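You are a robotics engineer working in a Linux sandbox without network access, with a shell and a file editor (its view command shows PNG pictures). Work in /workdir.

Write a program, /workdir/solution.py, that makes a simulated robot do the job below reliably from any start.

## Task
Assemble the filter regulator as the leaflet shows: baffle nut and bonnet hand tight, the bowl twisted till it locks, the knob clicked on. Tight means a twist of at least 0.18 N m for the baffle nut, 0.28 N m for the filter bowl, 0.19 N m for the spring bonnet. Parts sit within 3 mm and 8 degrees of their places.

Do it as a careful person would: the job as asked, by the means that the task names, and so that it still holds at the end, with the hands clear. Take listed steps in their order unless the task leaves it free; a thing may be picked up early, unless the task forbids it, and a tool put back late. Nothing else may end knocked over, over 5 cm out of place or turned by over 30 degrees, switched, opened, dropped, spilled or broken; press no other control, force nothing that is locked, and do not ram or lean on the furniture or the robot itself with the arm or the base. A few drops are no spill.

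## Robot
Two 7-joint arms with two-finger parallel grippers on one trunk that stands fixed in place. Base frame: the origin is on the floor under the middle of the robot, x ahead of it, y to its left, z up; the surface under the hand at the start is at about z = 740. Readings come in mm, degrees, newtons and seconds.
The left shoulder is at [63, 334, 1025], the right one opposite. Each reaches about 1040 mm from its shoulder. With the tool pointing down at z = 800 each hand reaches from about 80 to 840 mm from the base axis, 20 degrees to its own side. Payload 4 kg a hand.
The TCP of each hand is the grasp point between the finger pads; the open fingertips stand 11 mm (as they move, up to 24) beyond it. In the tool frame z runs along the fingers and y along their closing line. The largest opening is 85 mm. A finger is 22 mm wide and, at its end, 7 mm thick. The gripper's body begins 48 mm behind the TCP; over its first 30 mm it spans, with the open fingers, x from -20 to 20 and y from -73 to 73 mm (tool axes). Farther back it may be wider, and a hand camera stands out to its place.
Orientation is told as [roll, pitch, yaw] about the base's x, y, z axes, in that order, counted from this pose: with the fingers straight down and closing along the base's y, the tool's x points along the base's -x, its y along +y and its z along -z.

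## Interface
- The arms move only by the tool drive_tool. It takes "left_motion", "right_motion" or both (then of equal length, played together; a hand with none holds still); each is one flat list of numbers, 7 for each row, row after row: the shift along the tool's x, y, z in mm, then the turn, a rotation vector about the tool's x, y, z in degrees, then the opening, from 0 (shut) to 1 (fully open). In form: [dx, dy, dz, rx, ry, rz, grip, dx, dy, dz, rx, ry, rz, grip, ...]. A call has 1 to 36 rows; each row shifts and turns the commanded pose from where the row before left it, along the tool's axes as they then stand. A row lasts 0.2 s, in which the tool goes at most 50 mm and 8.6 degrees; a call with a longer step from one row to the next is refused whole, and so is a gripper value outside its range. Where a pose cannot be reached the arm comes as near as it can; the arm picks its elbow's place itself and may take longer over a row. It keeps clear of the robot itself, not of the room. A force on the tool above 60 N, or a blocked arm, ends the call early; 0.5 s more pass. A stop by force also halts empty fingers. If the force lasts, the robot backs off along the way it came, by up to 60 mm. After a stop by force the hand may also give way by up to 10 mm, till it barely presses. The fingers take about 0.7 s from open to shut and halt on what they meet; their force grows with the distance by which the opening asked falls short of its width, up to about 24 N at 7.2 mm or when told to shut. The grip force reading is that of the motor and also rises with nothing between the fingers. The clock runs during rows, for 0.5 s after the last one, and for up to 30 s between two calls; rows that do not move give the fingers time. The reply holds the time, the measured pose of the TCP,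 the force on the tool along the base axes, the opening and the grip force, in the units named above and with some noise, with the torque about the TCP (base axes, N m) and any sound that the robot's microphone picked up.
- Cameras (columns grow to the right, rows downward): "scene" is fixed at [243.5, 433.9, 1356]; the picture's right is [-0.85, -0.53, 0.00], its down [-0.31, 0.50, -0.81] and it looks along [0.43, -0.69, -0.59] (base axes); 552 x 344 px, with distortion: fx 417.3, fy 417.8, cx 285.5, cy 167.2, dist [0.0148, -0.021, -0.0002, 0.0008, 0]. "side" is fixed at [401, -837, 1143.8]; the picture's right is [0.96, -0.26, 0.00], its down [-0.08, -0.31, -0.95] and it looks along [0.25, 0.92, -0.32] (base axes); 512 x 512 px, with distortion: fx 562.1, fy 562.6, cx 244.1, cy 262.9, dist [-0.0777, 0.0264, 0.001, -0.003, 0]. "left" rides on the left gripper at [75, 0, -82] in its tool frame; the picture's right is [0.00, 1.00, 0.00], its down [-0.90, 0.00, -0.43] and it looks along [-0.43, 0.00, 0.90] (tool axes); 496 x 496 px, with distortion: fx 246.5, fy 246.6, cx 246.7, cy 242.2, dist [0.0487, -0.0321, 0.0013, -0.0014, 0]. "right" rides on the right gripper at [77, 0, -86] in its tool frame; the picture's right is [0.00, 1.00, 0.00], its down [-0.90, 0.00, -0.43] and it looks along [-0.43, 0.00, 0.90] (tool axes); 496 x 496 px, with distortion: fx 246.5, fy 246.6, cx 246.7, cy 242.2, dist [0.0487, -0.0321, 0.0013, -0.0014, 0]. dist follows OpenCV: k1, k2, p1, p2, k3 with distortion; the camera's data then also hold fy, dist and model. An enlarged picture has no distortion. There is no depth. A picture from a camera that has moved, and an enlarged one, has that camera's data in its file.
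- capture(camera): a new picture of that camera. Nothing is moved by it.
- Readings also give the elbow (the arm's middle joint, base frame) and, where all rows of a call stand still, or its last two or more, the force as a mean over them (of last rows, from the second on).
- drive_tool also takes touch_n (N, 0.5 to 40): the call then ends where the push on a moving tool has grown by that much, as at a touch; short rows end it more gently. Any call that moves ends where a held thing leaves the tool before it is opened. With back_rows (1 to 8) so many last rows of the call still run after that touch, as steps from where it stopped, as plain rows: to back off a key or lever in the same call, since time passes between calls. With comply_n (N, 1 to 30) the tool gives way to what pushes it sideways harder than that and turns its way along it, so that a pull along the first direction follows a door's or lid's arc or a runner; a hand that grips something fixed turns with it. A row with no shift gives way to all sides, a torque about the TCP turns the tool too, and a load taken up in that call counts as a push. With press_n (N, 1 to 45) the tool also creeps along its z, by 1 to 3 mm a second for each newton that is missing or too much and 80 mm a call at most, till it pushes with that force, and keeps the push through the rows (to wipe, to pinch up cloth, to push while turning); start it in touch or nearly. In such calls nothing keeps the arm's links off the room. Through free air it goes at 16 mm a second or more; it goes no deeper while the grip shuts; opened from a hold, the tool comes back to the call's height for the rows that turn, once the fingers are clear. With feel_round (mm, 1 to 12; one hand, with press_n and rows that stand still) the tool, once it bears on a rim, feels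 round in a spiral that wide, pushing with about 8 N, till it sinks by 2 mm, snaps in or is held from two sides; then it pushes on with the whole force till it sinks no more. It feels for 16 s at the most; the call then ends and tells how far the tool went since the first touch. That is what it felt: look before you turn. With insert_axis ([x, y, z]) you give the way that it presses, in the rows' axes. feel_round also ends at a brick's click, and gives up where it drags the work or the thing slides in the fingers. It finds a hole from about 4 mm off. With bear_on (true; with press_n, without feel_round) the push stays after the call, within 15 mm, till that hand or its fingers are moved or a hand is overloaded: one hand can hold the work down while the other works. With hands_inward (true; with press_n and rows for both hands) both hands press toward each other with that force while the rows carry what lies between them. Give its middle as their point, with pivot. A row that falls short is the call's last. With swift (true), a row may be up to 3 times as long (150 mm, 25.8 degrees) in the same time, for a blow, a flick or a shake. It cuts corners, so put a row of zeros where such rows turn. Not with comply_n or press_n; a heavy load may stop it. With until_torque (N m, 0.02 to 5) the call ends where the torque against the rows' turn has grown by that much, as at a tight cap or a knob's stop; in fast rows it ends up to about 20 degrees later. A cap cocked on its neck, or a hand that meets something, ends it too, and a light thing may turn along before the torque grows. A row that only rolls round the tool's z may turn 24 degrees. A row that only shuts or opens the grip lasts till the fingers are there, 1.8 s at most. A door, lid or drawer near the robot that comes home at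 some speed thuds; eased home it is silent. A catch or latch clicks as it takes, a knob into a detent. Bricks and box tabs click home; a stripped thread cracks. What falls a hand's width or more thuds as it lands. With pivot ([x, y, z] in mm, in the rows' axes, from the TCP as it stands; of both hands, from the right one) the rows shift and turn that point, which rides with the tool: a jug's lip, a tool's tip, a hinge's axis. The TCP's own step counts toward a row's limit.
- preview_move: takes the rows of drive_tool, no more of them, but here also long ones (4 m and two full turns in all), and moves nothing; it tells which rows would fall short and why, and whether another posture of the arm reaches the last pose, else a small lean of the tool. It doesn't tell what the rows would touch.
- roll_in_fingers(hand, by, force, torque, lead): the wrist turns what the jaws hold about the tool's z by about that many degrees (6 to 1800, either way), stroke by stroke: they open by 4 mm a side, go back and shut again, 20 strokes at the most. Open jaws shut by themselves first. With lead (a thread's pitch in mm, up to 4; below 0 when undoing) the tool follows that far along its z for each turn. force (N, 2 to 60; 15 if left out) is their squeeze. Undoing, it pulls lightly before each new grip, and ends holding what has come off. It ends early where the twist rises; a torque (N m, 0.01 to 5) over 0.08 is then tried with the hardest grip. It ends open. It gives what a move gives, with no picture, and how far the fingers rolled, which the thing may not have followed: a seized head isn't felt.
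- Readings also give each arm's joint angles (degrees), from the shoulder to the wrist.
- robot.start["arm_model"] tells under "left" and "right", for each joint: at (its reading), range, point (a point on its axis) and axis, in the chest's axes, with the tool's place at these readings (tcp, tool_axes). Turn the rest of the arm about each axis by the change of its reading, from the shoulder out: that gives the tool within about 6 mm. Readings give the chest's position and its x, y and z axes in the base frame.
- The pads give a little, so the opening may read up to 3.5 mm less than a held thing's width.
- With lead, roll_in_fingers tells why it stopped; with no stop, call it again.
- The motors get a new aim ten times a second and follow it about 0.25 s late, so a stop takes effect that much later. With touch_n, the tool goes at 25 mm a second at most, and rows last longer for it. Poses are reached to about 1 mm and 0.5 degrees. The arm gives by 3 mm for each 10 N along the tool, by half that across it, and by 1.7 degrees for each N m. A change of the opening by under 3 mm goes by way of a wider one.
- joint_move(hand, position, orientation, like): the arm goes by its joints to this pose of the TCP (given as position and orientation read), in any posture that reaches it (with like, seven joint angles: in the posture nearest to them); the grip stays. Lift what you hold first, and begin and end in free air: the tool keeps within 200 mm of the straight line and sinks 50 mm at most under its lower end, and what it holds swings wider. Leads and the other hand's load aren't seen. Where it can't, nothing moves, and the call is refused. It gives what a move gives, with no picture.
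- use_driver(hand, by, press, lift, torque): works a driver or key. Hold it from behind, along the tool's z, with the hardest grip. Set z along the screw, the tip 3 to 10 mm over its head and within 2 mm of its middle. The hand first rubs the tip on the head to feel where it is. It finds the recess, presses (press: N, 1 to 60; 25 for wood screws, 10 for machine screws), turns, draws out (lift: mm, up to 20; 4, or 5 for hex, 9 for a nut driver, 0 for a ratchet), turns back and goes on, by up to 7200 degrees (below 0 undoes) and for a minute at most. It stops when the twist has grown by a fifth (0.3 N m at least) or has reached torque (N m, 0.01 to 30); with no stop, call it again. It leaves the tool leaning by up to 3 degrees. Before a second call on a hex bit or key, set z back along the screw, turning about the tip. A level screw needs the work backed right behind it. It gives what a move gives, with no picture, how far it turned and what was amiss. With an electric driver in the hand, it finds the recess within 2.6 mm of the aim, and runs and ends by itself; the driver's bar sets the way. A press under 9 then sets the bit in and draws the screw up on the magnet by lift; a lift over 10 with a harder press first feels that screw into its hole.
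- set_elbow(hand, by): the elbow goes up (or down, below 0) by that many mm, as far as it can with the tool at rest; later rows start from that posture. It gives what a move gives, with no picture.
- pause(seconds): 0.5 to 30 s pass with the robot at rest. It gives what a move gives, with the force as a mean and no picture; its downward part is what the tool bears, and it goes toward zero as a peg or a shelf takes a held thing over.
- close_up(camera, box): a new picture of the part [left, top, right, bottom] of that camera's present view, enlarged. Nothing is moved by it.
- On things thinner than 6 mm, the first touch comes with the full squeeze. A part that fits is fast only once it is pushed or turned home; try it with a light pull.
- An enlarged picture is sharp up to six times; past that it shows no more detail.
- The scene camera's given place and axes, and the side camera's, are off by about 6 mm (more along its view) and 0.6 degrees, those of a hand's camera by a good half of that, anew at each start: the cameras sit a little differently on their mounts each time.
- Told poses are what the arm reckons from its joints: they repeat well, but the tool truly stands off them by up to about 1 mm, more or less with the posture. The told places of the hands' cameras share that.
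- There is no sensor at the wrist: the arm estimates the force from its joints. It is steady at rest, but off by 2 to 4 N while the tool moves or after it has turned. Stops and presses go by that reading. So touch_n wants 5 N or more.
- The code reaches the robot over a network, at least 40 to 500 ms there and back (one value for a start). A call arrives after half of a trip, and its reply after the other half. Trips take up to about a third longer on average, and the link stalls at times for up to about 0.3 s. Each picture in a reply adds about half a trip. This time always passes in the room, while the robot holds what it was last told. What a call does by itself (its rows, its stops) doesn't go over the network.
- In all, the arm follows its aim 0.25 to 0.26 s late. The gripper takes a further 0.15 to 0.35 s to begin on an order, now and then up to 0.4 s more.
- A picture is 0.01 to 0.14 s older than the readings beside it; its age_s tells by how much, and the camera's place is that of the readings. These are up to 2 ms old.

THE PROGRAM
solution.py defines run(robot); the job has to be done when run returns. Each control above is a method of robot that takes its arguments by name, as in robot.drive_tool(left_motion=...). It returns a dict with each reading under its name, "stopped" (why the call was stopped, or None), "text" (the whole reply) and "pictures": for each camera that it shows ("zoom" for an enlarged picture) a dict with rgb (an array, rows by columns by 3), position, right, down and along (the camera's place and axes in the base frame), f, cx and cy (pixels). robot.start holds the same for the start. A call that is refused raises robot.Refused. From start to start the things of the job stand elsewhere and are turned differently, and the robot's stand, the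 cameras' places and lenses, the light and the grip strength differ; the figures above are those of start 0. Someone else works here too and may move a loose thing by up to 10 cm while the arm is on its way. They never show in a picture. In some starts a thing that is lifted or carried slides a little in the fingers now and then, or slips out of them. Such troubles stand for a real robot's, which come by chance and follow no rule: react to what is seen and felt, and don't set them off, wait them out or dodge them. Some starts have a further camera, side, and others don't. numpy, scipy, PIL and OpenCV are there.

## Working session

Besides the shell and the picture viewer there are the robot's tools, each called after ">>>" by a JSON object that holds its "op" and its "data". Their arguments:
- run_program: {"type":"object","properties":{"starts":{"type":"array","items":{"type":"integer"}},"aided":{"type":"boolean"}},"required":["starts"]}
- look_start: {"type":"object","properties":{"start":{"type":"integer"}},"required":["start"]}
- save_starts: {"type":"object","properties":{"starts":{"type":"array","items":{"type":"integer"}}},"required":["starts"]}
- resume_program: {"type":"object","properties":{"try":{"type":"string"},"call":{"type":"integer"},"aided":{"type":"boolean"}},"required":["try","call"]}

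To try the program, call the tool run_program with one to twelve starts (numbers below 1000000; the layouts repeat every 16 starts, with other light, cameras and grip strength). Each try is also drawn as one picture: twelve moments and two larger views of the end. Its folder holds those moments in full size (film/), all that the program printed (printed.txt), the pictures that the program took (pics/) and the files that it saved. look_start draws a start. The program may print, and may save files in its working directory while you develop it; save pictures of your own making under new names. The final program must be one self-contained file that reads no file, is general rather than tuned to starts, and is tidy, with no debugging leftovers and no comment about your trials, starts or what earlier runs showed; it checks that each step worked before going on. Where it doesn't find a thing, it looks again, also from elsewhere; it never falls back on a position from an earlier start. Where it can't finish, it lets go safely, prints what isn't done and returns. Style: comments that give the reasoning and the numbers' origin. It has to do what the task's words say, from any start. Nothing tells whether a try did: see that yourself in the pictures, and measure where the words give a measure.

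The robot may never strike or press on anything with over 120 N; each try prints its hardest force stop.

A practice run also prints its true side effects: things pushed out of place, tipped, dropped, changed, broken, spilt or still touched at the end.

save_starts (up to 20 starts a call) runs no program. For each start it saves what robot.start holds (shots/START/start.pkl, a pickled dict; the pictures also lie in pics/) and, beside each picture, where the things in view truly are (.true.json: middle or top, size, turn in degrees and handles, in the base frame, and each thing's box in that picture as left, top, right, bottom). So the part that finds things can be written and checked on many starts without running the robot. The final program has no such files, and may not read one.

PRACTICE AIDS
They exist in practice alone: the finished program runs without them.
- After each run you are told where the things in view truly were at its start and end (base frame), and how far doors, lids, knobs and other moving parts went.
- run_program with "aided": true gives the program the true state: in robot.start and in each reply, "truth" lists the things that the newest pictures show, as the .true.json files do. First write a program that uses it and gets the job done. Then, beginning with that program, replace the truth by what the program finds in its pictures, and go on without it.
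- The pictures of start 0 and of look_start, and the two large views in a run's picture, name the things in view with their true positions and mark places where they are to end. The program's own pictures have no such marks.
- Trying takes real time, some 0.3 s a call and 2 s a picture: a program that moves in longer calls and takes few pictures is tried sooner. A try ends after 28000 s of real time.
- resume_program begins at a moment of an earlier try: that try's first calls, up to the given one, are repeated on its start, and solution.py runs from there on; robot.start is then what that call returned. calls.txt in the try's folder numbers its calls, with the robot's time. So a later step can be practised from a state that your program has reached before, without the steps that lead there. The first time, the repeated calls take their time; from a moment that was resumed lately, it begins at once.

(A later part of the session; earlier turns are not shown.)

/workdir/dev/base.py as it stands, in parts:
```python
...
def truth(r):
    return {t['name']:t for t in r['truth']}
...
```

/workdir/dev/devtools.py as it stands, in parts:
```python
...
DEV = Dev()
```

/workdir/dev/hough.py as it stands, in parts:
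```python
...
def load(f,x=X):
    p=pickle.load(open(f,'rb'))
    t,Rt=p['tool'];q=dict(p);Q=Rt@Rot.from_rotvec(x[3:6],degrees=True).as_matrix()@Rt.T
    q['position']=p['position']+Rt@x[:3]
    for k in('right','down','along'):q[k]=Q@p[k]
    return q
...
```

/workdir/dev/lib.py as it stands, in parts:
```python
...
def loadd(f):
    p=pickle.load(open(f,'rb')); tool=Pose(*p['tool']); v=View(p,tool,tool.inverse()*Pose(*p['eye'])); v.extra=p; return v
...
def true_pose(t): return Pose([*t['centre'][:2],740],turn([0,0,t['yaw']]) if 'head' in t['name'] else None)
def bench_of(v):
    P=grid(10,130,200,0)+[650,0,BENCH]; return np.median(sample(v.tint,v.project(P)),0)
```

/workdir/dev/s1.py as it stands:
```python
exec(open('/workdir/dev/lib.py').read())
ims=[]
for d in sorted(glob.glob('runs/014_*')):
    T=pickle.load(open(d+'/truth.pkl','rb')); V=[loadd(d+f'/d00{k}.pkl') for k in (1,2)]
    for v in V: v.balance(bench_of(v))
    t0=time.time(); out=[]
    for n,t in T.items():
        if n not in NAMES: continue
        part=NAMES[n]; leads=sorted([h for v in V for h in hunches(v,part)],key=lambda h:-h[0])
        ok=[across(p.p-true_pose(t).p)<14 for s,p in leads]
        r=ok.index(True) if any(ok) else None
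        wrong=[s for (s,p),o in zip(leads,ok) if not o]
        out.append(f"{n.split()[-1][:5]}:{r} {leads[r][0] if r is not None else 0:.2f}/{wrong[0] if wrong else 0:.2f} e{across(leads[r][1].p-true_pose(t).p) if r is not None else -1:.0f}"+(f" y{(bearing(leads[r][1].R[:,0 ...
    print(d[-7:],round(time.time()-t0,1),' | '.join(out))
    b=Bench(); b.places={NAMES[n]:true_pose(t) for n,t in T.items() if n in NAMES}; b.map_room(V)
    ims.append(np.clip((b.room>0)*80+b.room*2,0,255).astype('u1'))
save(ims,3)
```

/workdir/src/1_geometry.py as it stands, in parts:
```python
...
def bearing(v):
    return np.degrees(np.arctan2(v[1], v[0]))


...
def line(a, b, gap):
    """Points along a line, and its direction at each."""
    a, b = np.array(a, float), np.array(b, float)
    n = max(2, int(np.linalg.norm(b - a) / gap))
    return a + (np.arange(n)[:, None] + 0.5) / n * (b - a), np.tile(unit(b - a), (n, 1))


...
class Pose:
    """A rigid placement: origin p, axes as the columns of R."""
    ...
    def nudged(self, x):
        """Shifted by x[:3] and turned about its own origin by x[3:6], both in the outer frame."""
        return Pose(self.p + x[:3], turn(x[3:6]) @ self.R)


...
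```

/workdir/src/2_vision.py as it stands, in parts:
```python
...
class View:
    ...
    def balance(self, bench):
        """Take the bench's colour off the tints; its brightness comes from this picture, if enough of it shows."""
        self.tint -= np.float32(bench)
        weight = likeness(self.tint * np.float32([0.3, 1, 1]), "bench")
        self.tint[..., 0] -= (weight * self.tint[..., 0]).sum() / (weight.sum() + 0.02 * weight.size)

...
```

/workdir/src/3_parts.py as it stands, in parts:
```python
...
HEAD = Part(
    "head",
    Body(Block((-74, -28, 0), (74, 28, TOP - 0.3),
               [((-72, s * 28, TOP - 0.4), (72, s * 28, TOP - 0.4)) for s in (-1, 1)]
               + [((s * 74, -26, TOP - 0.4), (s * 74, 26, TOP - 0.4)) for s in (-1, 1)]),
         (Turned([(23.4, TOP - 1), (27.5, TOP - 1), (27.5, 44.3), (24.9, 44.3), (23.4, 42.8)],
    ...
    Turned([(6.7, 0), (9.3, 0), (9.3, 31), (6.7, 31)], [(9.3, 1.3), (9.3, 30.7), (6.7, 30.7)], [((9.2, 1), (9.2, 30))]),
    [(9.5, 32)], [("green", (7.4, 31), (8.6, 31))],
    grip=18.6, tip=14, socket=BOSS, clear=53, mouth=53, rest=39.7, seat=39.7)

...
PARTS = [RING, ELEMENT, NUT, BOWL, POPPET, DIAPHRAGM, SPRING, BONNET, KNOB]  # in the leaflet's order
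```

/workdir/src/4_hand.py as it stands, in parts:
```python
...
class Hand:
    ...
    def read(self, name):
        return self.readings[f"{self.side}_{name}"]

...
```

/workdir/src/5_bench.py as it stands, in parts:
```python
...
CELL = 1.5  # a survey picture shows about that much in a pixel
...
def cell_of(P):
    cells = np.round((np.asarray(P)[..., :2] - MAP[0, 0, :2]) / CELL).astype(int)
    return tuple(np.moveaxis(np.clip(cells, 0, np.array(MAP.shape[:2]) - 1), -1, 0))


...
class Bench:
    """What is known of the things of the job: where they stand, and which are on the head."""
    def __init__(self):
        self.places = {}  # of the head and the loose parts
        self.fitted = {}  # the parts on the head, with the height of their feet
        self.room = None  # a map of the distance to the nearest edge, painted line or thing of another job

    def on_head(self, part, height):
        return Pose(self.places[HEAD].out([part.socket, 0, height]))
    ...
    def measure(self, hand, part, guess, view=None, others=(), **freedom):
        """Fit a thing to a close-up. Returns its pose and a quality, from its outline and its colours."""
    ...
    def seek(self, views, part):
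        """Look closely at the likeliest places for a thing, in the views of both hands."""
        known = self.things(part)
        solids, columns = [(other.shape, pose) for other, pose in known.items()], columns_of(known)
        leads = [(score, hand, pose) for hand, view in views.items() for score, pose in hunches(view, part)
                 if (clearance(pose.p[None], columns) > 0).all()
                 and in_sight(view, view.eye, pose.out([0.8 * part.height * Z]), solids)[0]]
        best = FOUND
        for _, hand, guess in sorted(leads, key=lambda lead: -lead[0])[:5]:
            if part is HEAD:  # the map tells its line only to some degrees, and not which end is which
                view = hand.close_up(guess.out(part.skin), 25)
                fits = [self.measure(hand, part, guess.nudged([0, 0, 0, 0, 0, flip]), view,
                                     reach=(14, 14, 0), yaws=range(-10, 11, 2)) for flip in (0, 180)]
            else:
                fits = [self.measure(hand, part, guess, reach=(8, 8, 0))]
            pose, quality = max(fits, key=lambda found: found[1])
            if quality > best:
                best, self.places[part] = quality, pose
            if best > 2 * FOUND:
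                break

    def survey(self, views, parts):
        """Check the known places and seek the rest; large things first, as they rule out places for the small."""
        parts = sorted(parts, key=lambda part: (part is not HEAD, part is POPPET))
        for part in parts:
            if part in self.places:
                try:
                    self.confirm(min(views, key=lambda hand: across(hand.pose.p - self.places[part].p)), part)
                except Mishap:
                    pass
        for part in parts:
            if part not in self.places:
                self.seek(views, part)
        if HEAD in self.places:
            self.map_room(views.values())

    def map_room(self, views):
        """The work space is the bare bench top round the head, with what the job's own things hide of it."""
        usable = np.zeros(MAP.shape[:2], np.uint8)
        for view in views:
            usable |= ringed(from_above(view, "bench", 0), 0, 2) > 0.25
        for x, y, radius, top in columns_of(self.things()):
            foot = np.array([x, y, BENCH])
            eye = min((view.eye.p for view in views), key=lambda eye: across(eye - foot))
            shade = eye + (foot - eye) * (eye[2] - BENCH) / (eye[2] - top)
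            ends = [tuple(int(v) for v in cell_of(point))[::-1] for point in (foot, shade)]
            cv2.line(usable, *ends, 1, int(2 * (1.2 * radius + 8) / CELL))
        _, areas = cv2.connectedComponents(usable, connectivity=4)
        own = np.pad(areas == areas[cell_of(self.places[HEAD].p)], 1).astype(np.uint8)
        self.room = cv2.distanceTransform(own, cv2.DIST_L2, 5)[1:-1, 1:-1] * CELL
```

View /workdir/pics/m1.png

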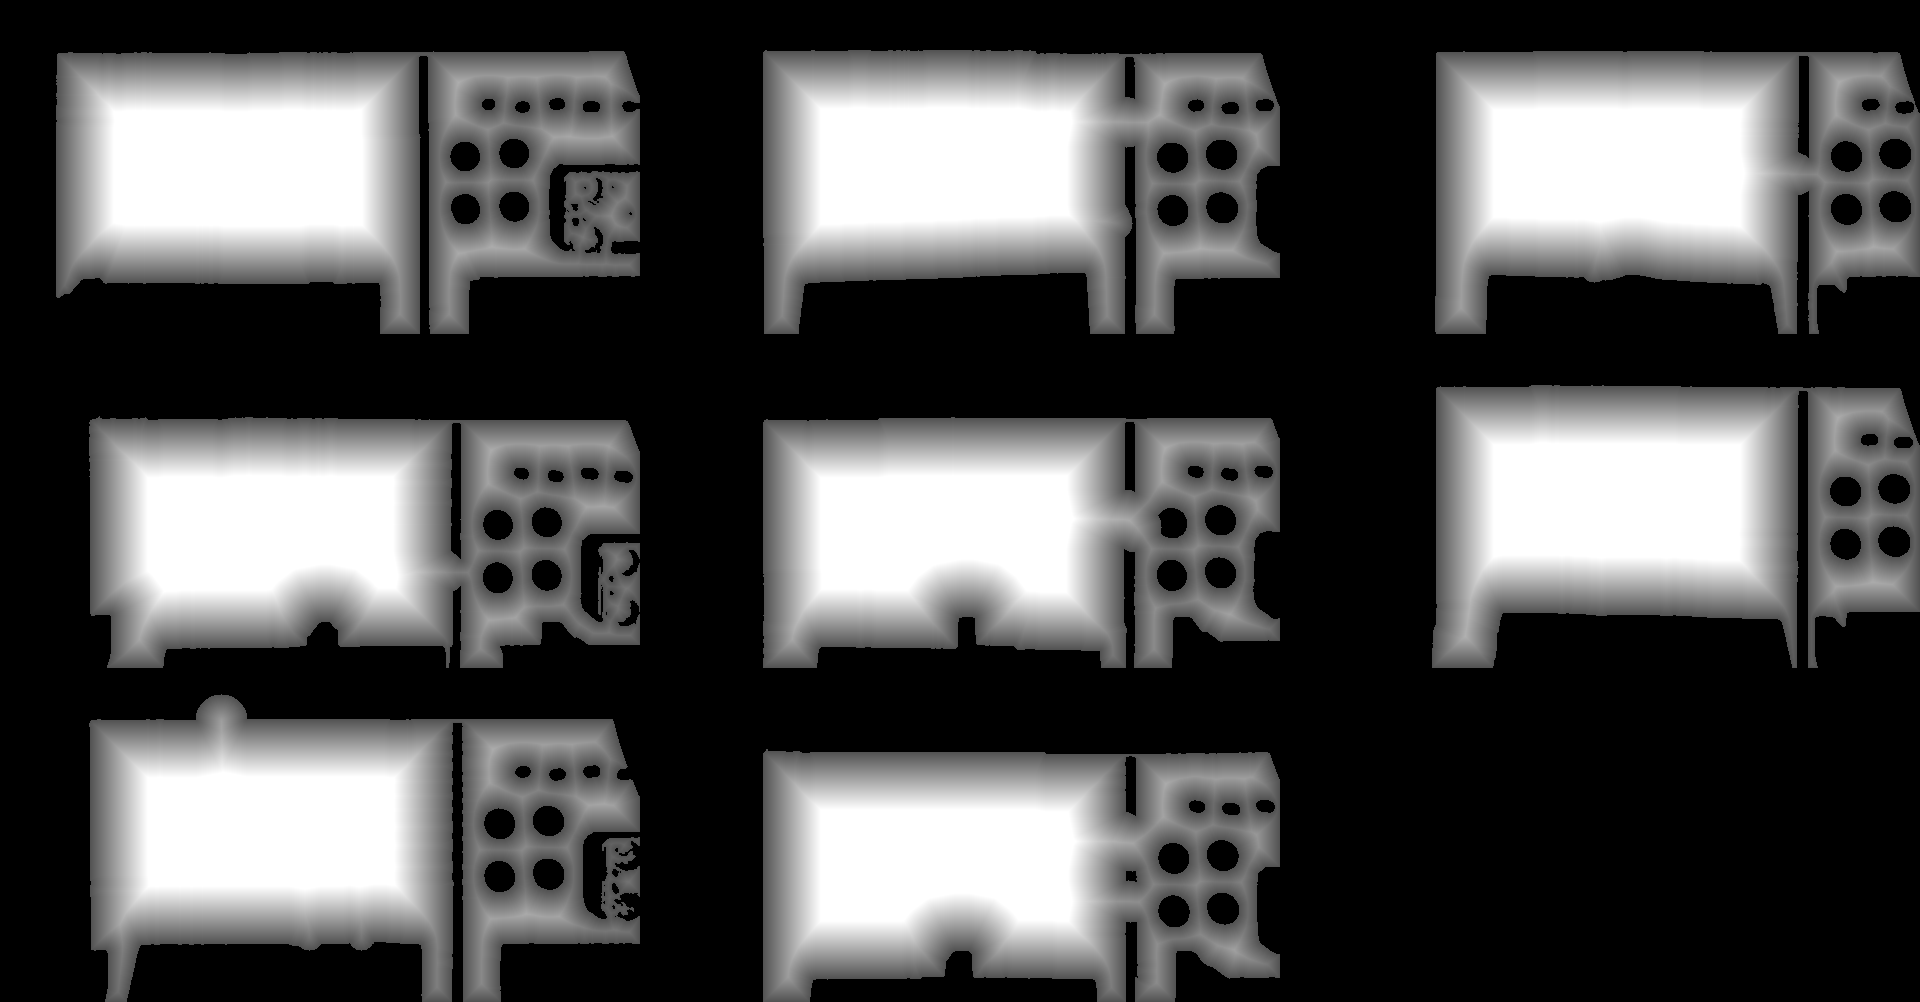

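```bash
cd /workdir && python3 - <<'E'
p='src/3_parts.py'; s=open(p).read()
s=s.replace('''[("green", (7.4, 31), (8.6, 31))],
''','''[("green", (7.4, 31), (8.6, 31))], [("green", 7.4, 8.6, z) for z in (2, 30)],
''')
open(p,'w').write(s)
p='src/5_bench.py'; s=open(p).read()
s=s.replace("reach=(8, 8, 0))]","reach=(12, 12, 0))]")
s=s.replace('''        _, areas = cv2.connectedComponents(usable, connectivity=4)
        own = np.pad(areas == areas[cell_of(self.places[HEAD].p)], 1).astype(np.uint8)
        self.room = cv2.distanceTransform(own, cv2.DIST_L2, 5)[1:-1, 1:-1] * CELL
''','''        self.room = cv2.distanceTransform(np.pad(usable, 1), cv2.DIST_L2, 5)[1:-1, 1:-1] * CELL
        # Of the open stretches the widest is this job's; the others lie beyond the painted line.
        _, areas = cv2.connectedComponents((self.room > 38).astype(np.uint8))
        self.open = areas == areas.flat[np.argmax(self.room)]
''')
s=s.replace('''        self.room = None  # a map of the distance to the nearest edge, painted line or thing of another job
''','''        self.room = None  # a map of the distance to the nearest edge, painted line or thing of another job
        self.open = None  # a map of where things may be put down
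''')
s=s.replace('''        if HEAD in self.places:
            self.map_room(views.values())''','''        self.map_room(views.values())''')
s=s.replace("the bare bench top round the head, with","the bare bench top, with")
open(p,'w').write(s)
E
python3 dev/s1.py | grep -o "sprin[^|]*" | tr '\n' ' '
cat > dev/s2.py <<'E'
exec(open('/workdir/dev/lib.py').read())
class H:
    def in_view(s,but): return []
DEV.fit=lambda *a:None
Q={}
for d in sorted(glob.glob('runs/014_*')):
    T=pickle.load(open(d+'/truth.pkl','rb')); V=[loadd(d+f'/d00{k}.pkl') for k in (1,2)]; bench={v.extra['side']:bench_of(v) for v in V}
    for f in sorted(glob.glob(d+'/d*.pkl'))[2:]:
        v=loadd(f); n=v.extra['name_']; v.balance(bench[v.extra['side']]); P=true_pose(T[n]); b=Bench()
        for part in PARTS:
            Q.setdefault((part.name,n),[]).append(b.measure(H(),part,Pose(P.p+[3,-2,0]),v,reach=(12,12,0))[1])
        if 'head' in n:
            t0=time.time(); r=[b.measure(H(),HEAD,P.nudged([5,-4,0,0,0,flip+5]),v,reach=(14,14,0),yaws=range(-10,11,2)) for flip in (0,180)]
            print(d,r[0][1],r[1][1],r[0][0].p-P.p,bearing(r[0][0].R[:,0])-T[n]['yaw'],time.time()-t0)
for part in PARTS:
    print(part.name,np.array(Q[part.name,part.name]),'| wrong',{n.split()[-1]:round(max(q),2) for (p,n),q in Q.items() if p==part.name and n!=p and max(q)>.1})
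E
time python3 dev/s2.py
```

```text
sprin:0 0.39/0.00 e1  sprin:0 0.42/0.00 e3  sprin:0 0.43/0.00 e1  sprin:0 0.43/0.00 e2  sprin:0 0.41/0.00 e0  sprin:0 0.35/0.00 e1  sprin:0 0.31/0.00 e2  sprin:0 0.34/0.00 e1  runs/014_start0 0.5079908675799086 0.3135011441647597 [ 0.69 -0.48  0.01] 0.549762131820998 1.0367786884307861
runs/014_start1 0.7278911564625851 0.3 [ 2.08 -0.86  0.  ] 0.3556766619698095 1.0217061042785645
runs/014_start10 0.6951080773606371 0.3150684931506849 [-1.27 -1.06  0.02] -0.49184053463706334 0.9367098808288574
runs/014_start12 0.7581552305961755 0.22423556058890148 [-0.31  0.63  0.  ] 0.1411721460990618 0.9312121868133545
runs/014_start3 0.7471131639722863 0.388180764774044 [0.21 0.85 0.02] 0.2422362545674801 0.9194200038909912
runs/014_start5 0.5056433408577878 0.2821387940841866 [-0.93 -2.37  0.01] -0.8280351384253635 0.9166769981384277
runs/014_start7 0.5185601799775028 0.2870159453302961 [-1.66  0.31 -0.  ] 0.7430098792023045 0.953923225402832
runs/014_start8 0.43954802259887005 0.27671541057367827 [-0.9   2.41 -0.  ] -0.9879080568592258 0.9832687377929688
swirl ring [0.82 0.78 0.7  0.87 0.8  0.76 0.74 0.73] | wrong {}
filter element [0.9  0.84 0.85 0.77 0.78 0.79 0.87 0.72] | wrong {'diaphragm': np.float64(0.19)}
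baffle nut [0.65 0.48 0.63 0.62 0.61 0.6  0.46 0.59] | wrong {'head': np.float64(0.18)}
filter bowl [0.49 0.51 0.45 0.45 0.51 0.51 0.48 0.48] | wrong {'head': np.float64(0.12), 'bonnet': np.float64(0.3), 'cap': np.float64(0.11)}
valve poppet [0.27 0.53 0.28 0.45 0.43 0.36 0.37 0.28] | wrong {'element': np.float64(0.15), 'diaphragm': np.float64(0.19), 'spring': np.float64(0.14), 'bowl': np.float64(0.14), 'bonnet': np.float64(0.21)}
diaphragm [0.95 0.65 0.7  0.63 0.78 0.67 0.92 0.66] | wrong {'element': np.float64(0.1), 'bonnet': np.float64(0.17)}
range spring [0.54 0.52 0.56 0.58 0.58 0.53 0.63 0.72] | wrong {}
spring bonnet [0.51 0.6  0.5  0.54 0.68 0.5  0.49 0.59] | wrong {}
setting knob [0.81 0.76 0.52 0.75 0.72 0.47 0.74 0.76] | wrong {}
real	1m1.667s
user	1m4.467s
sys	0m1.351s
```

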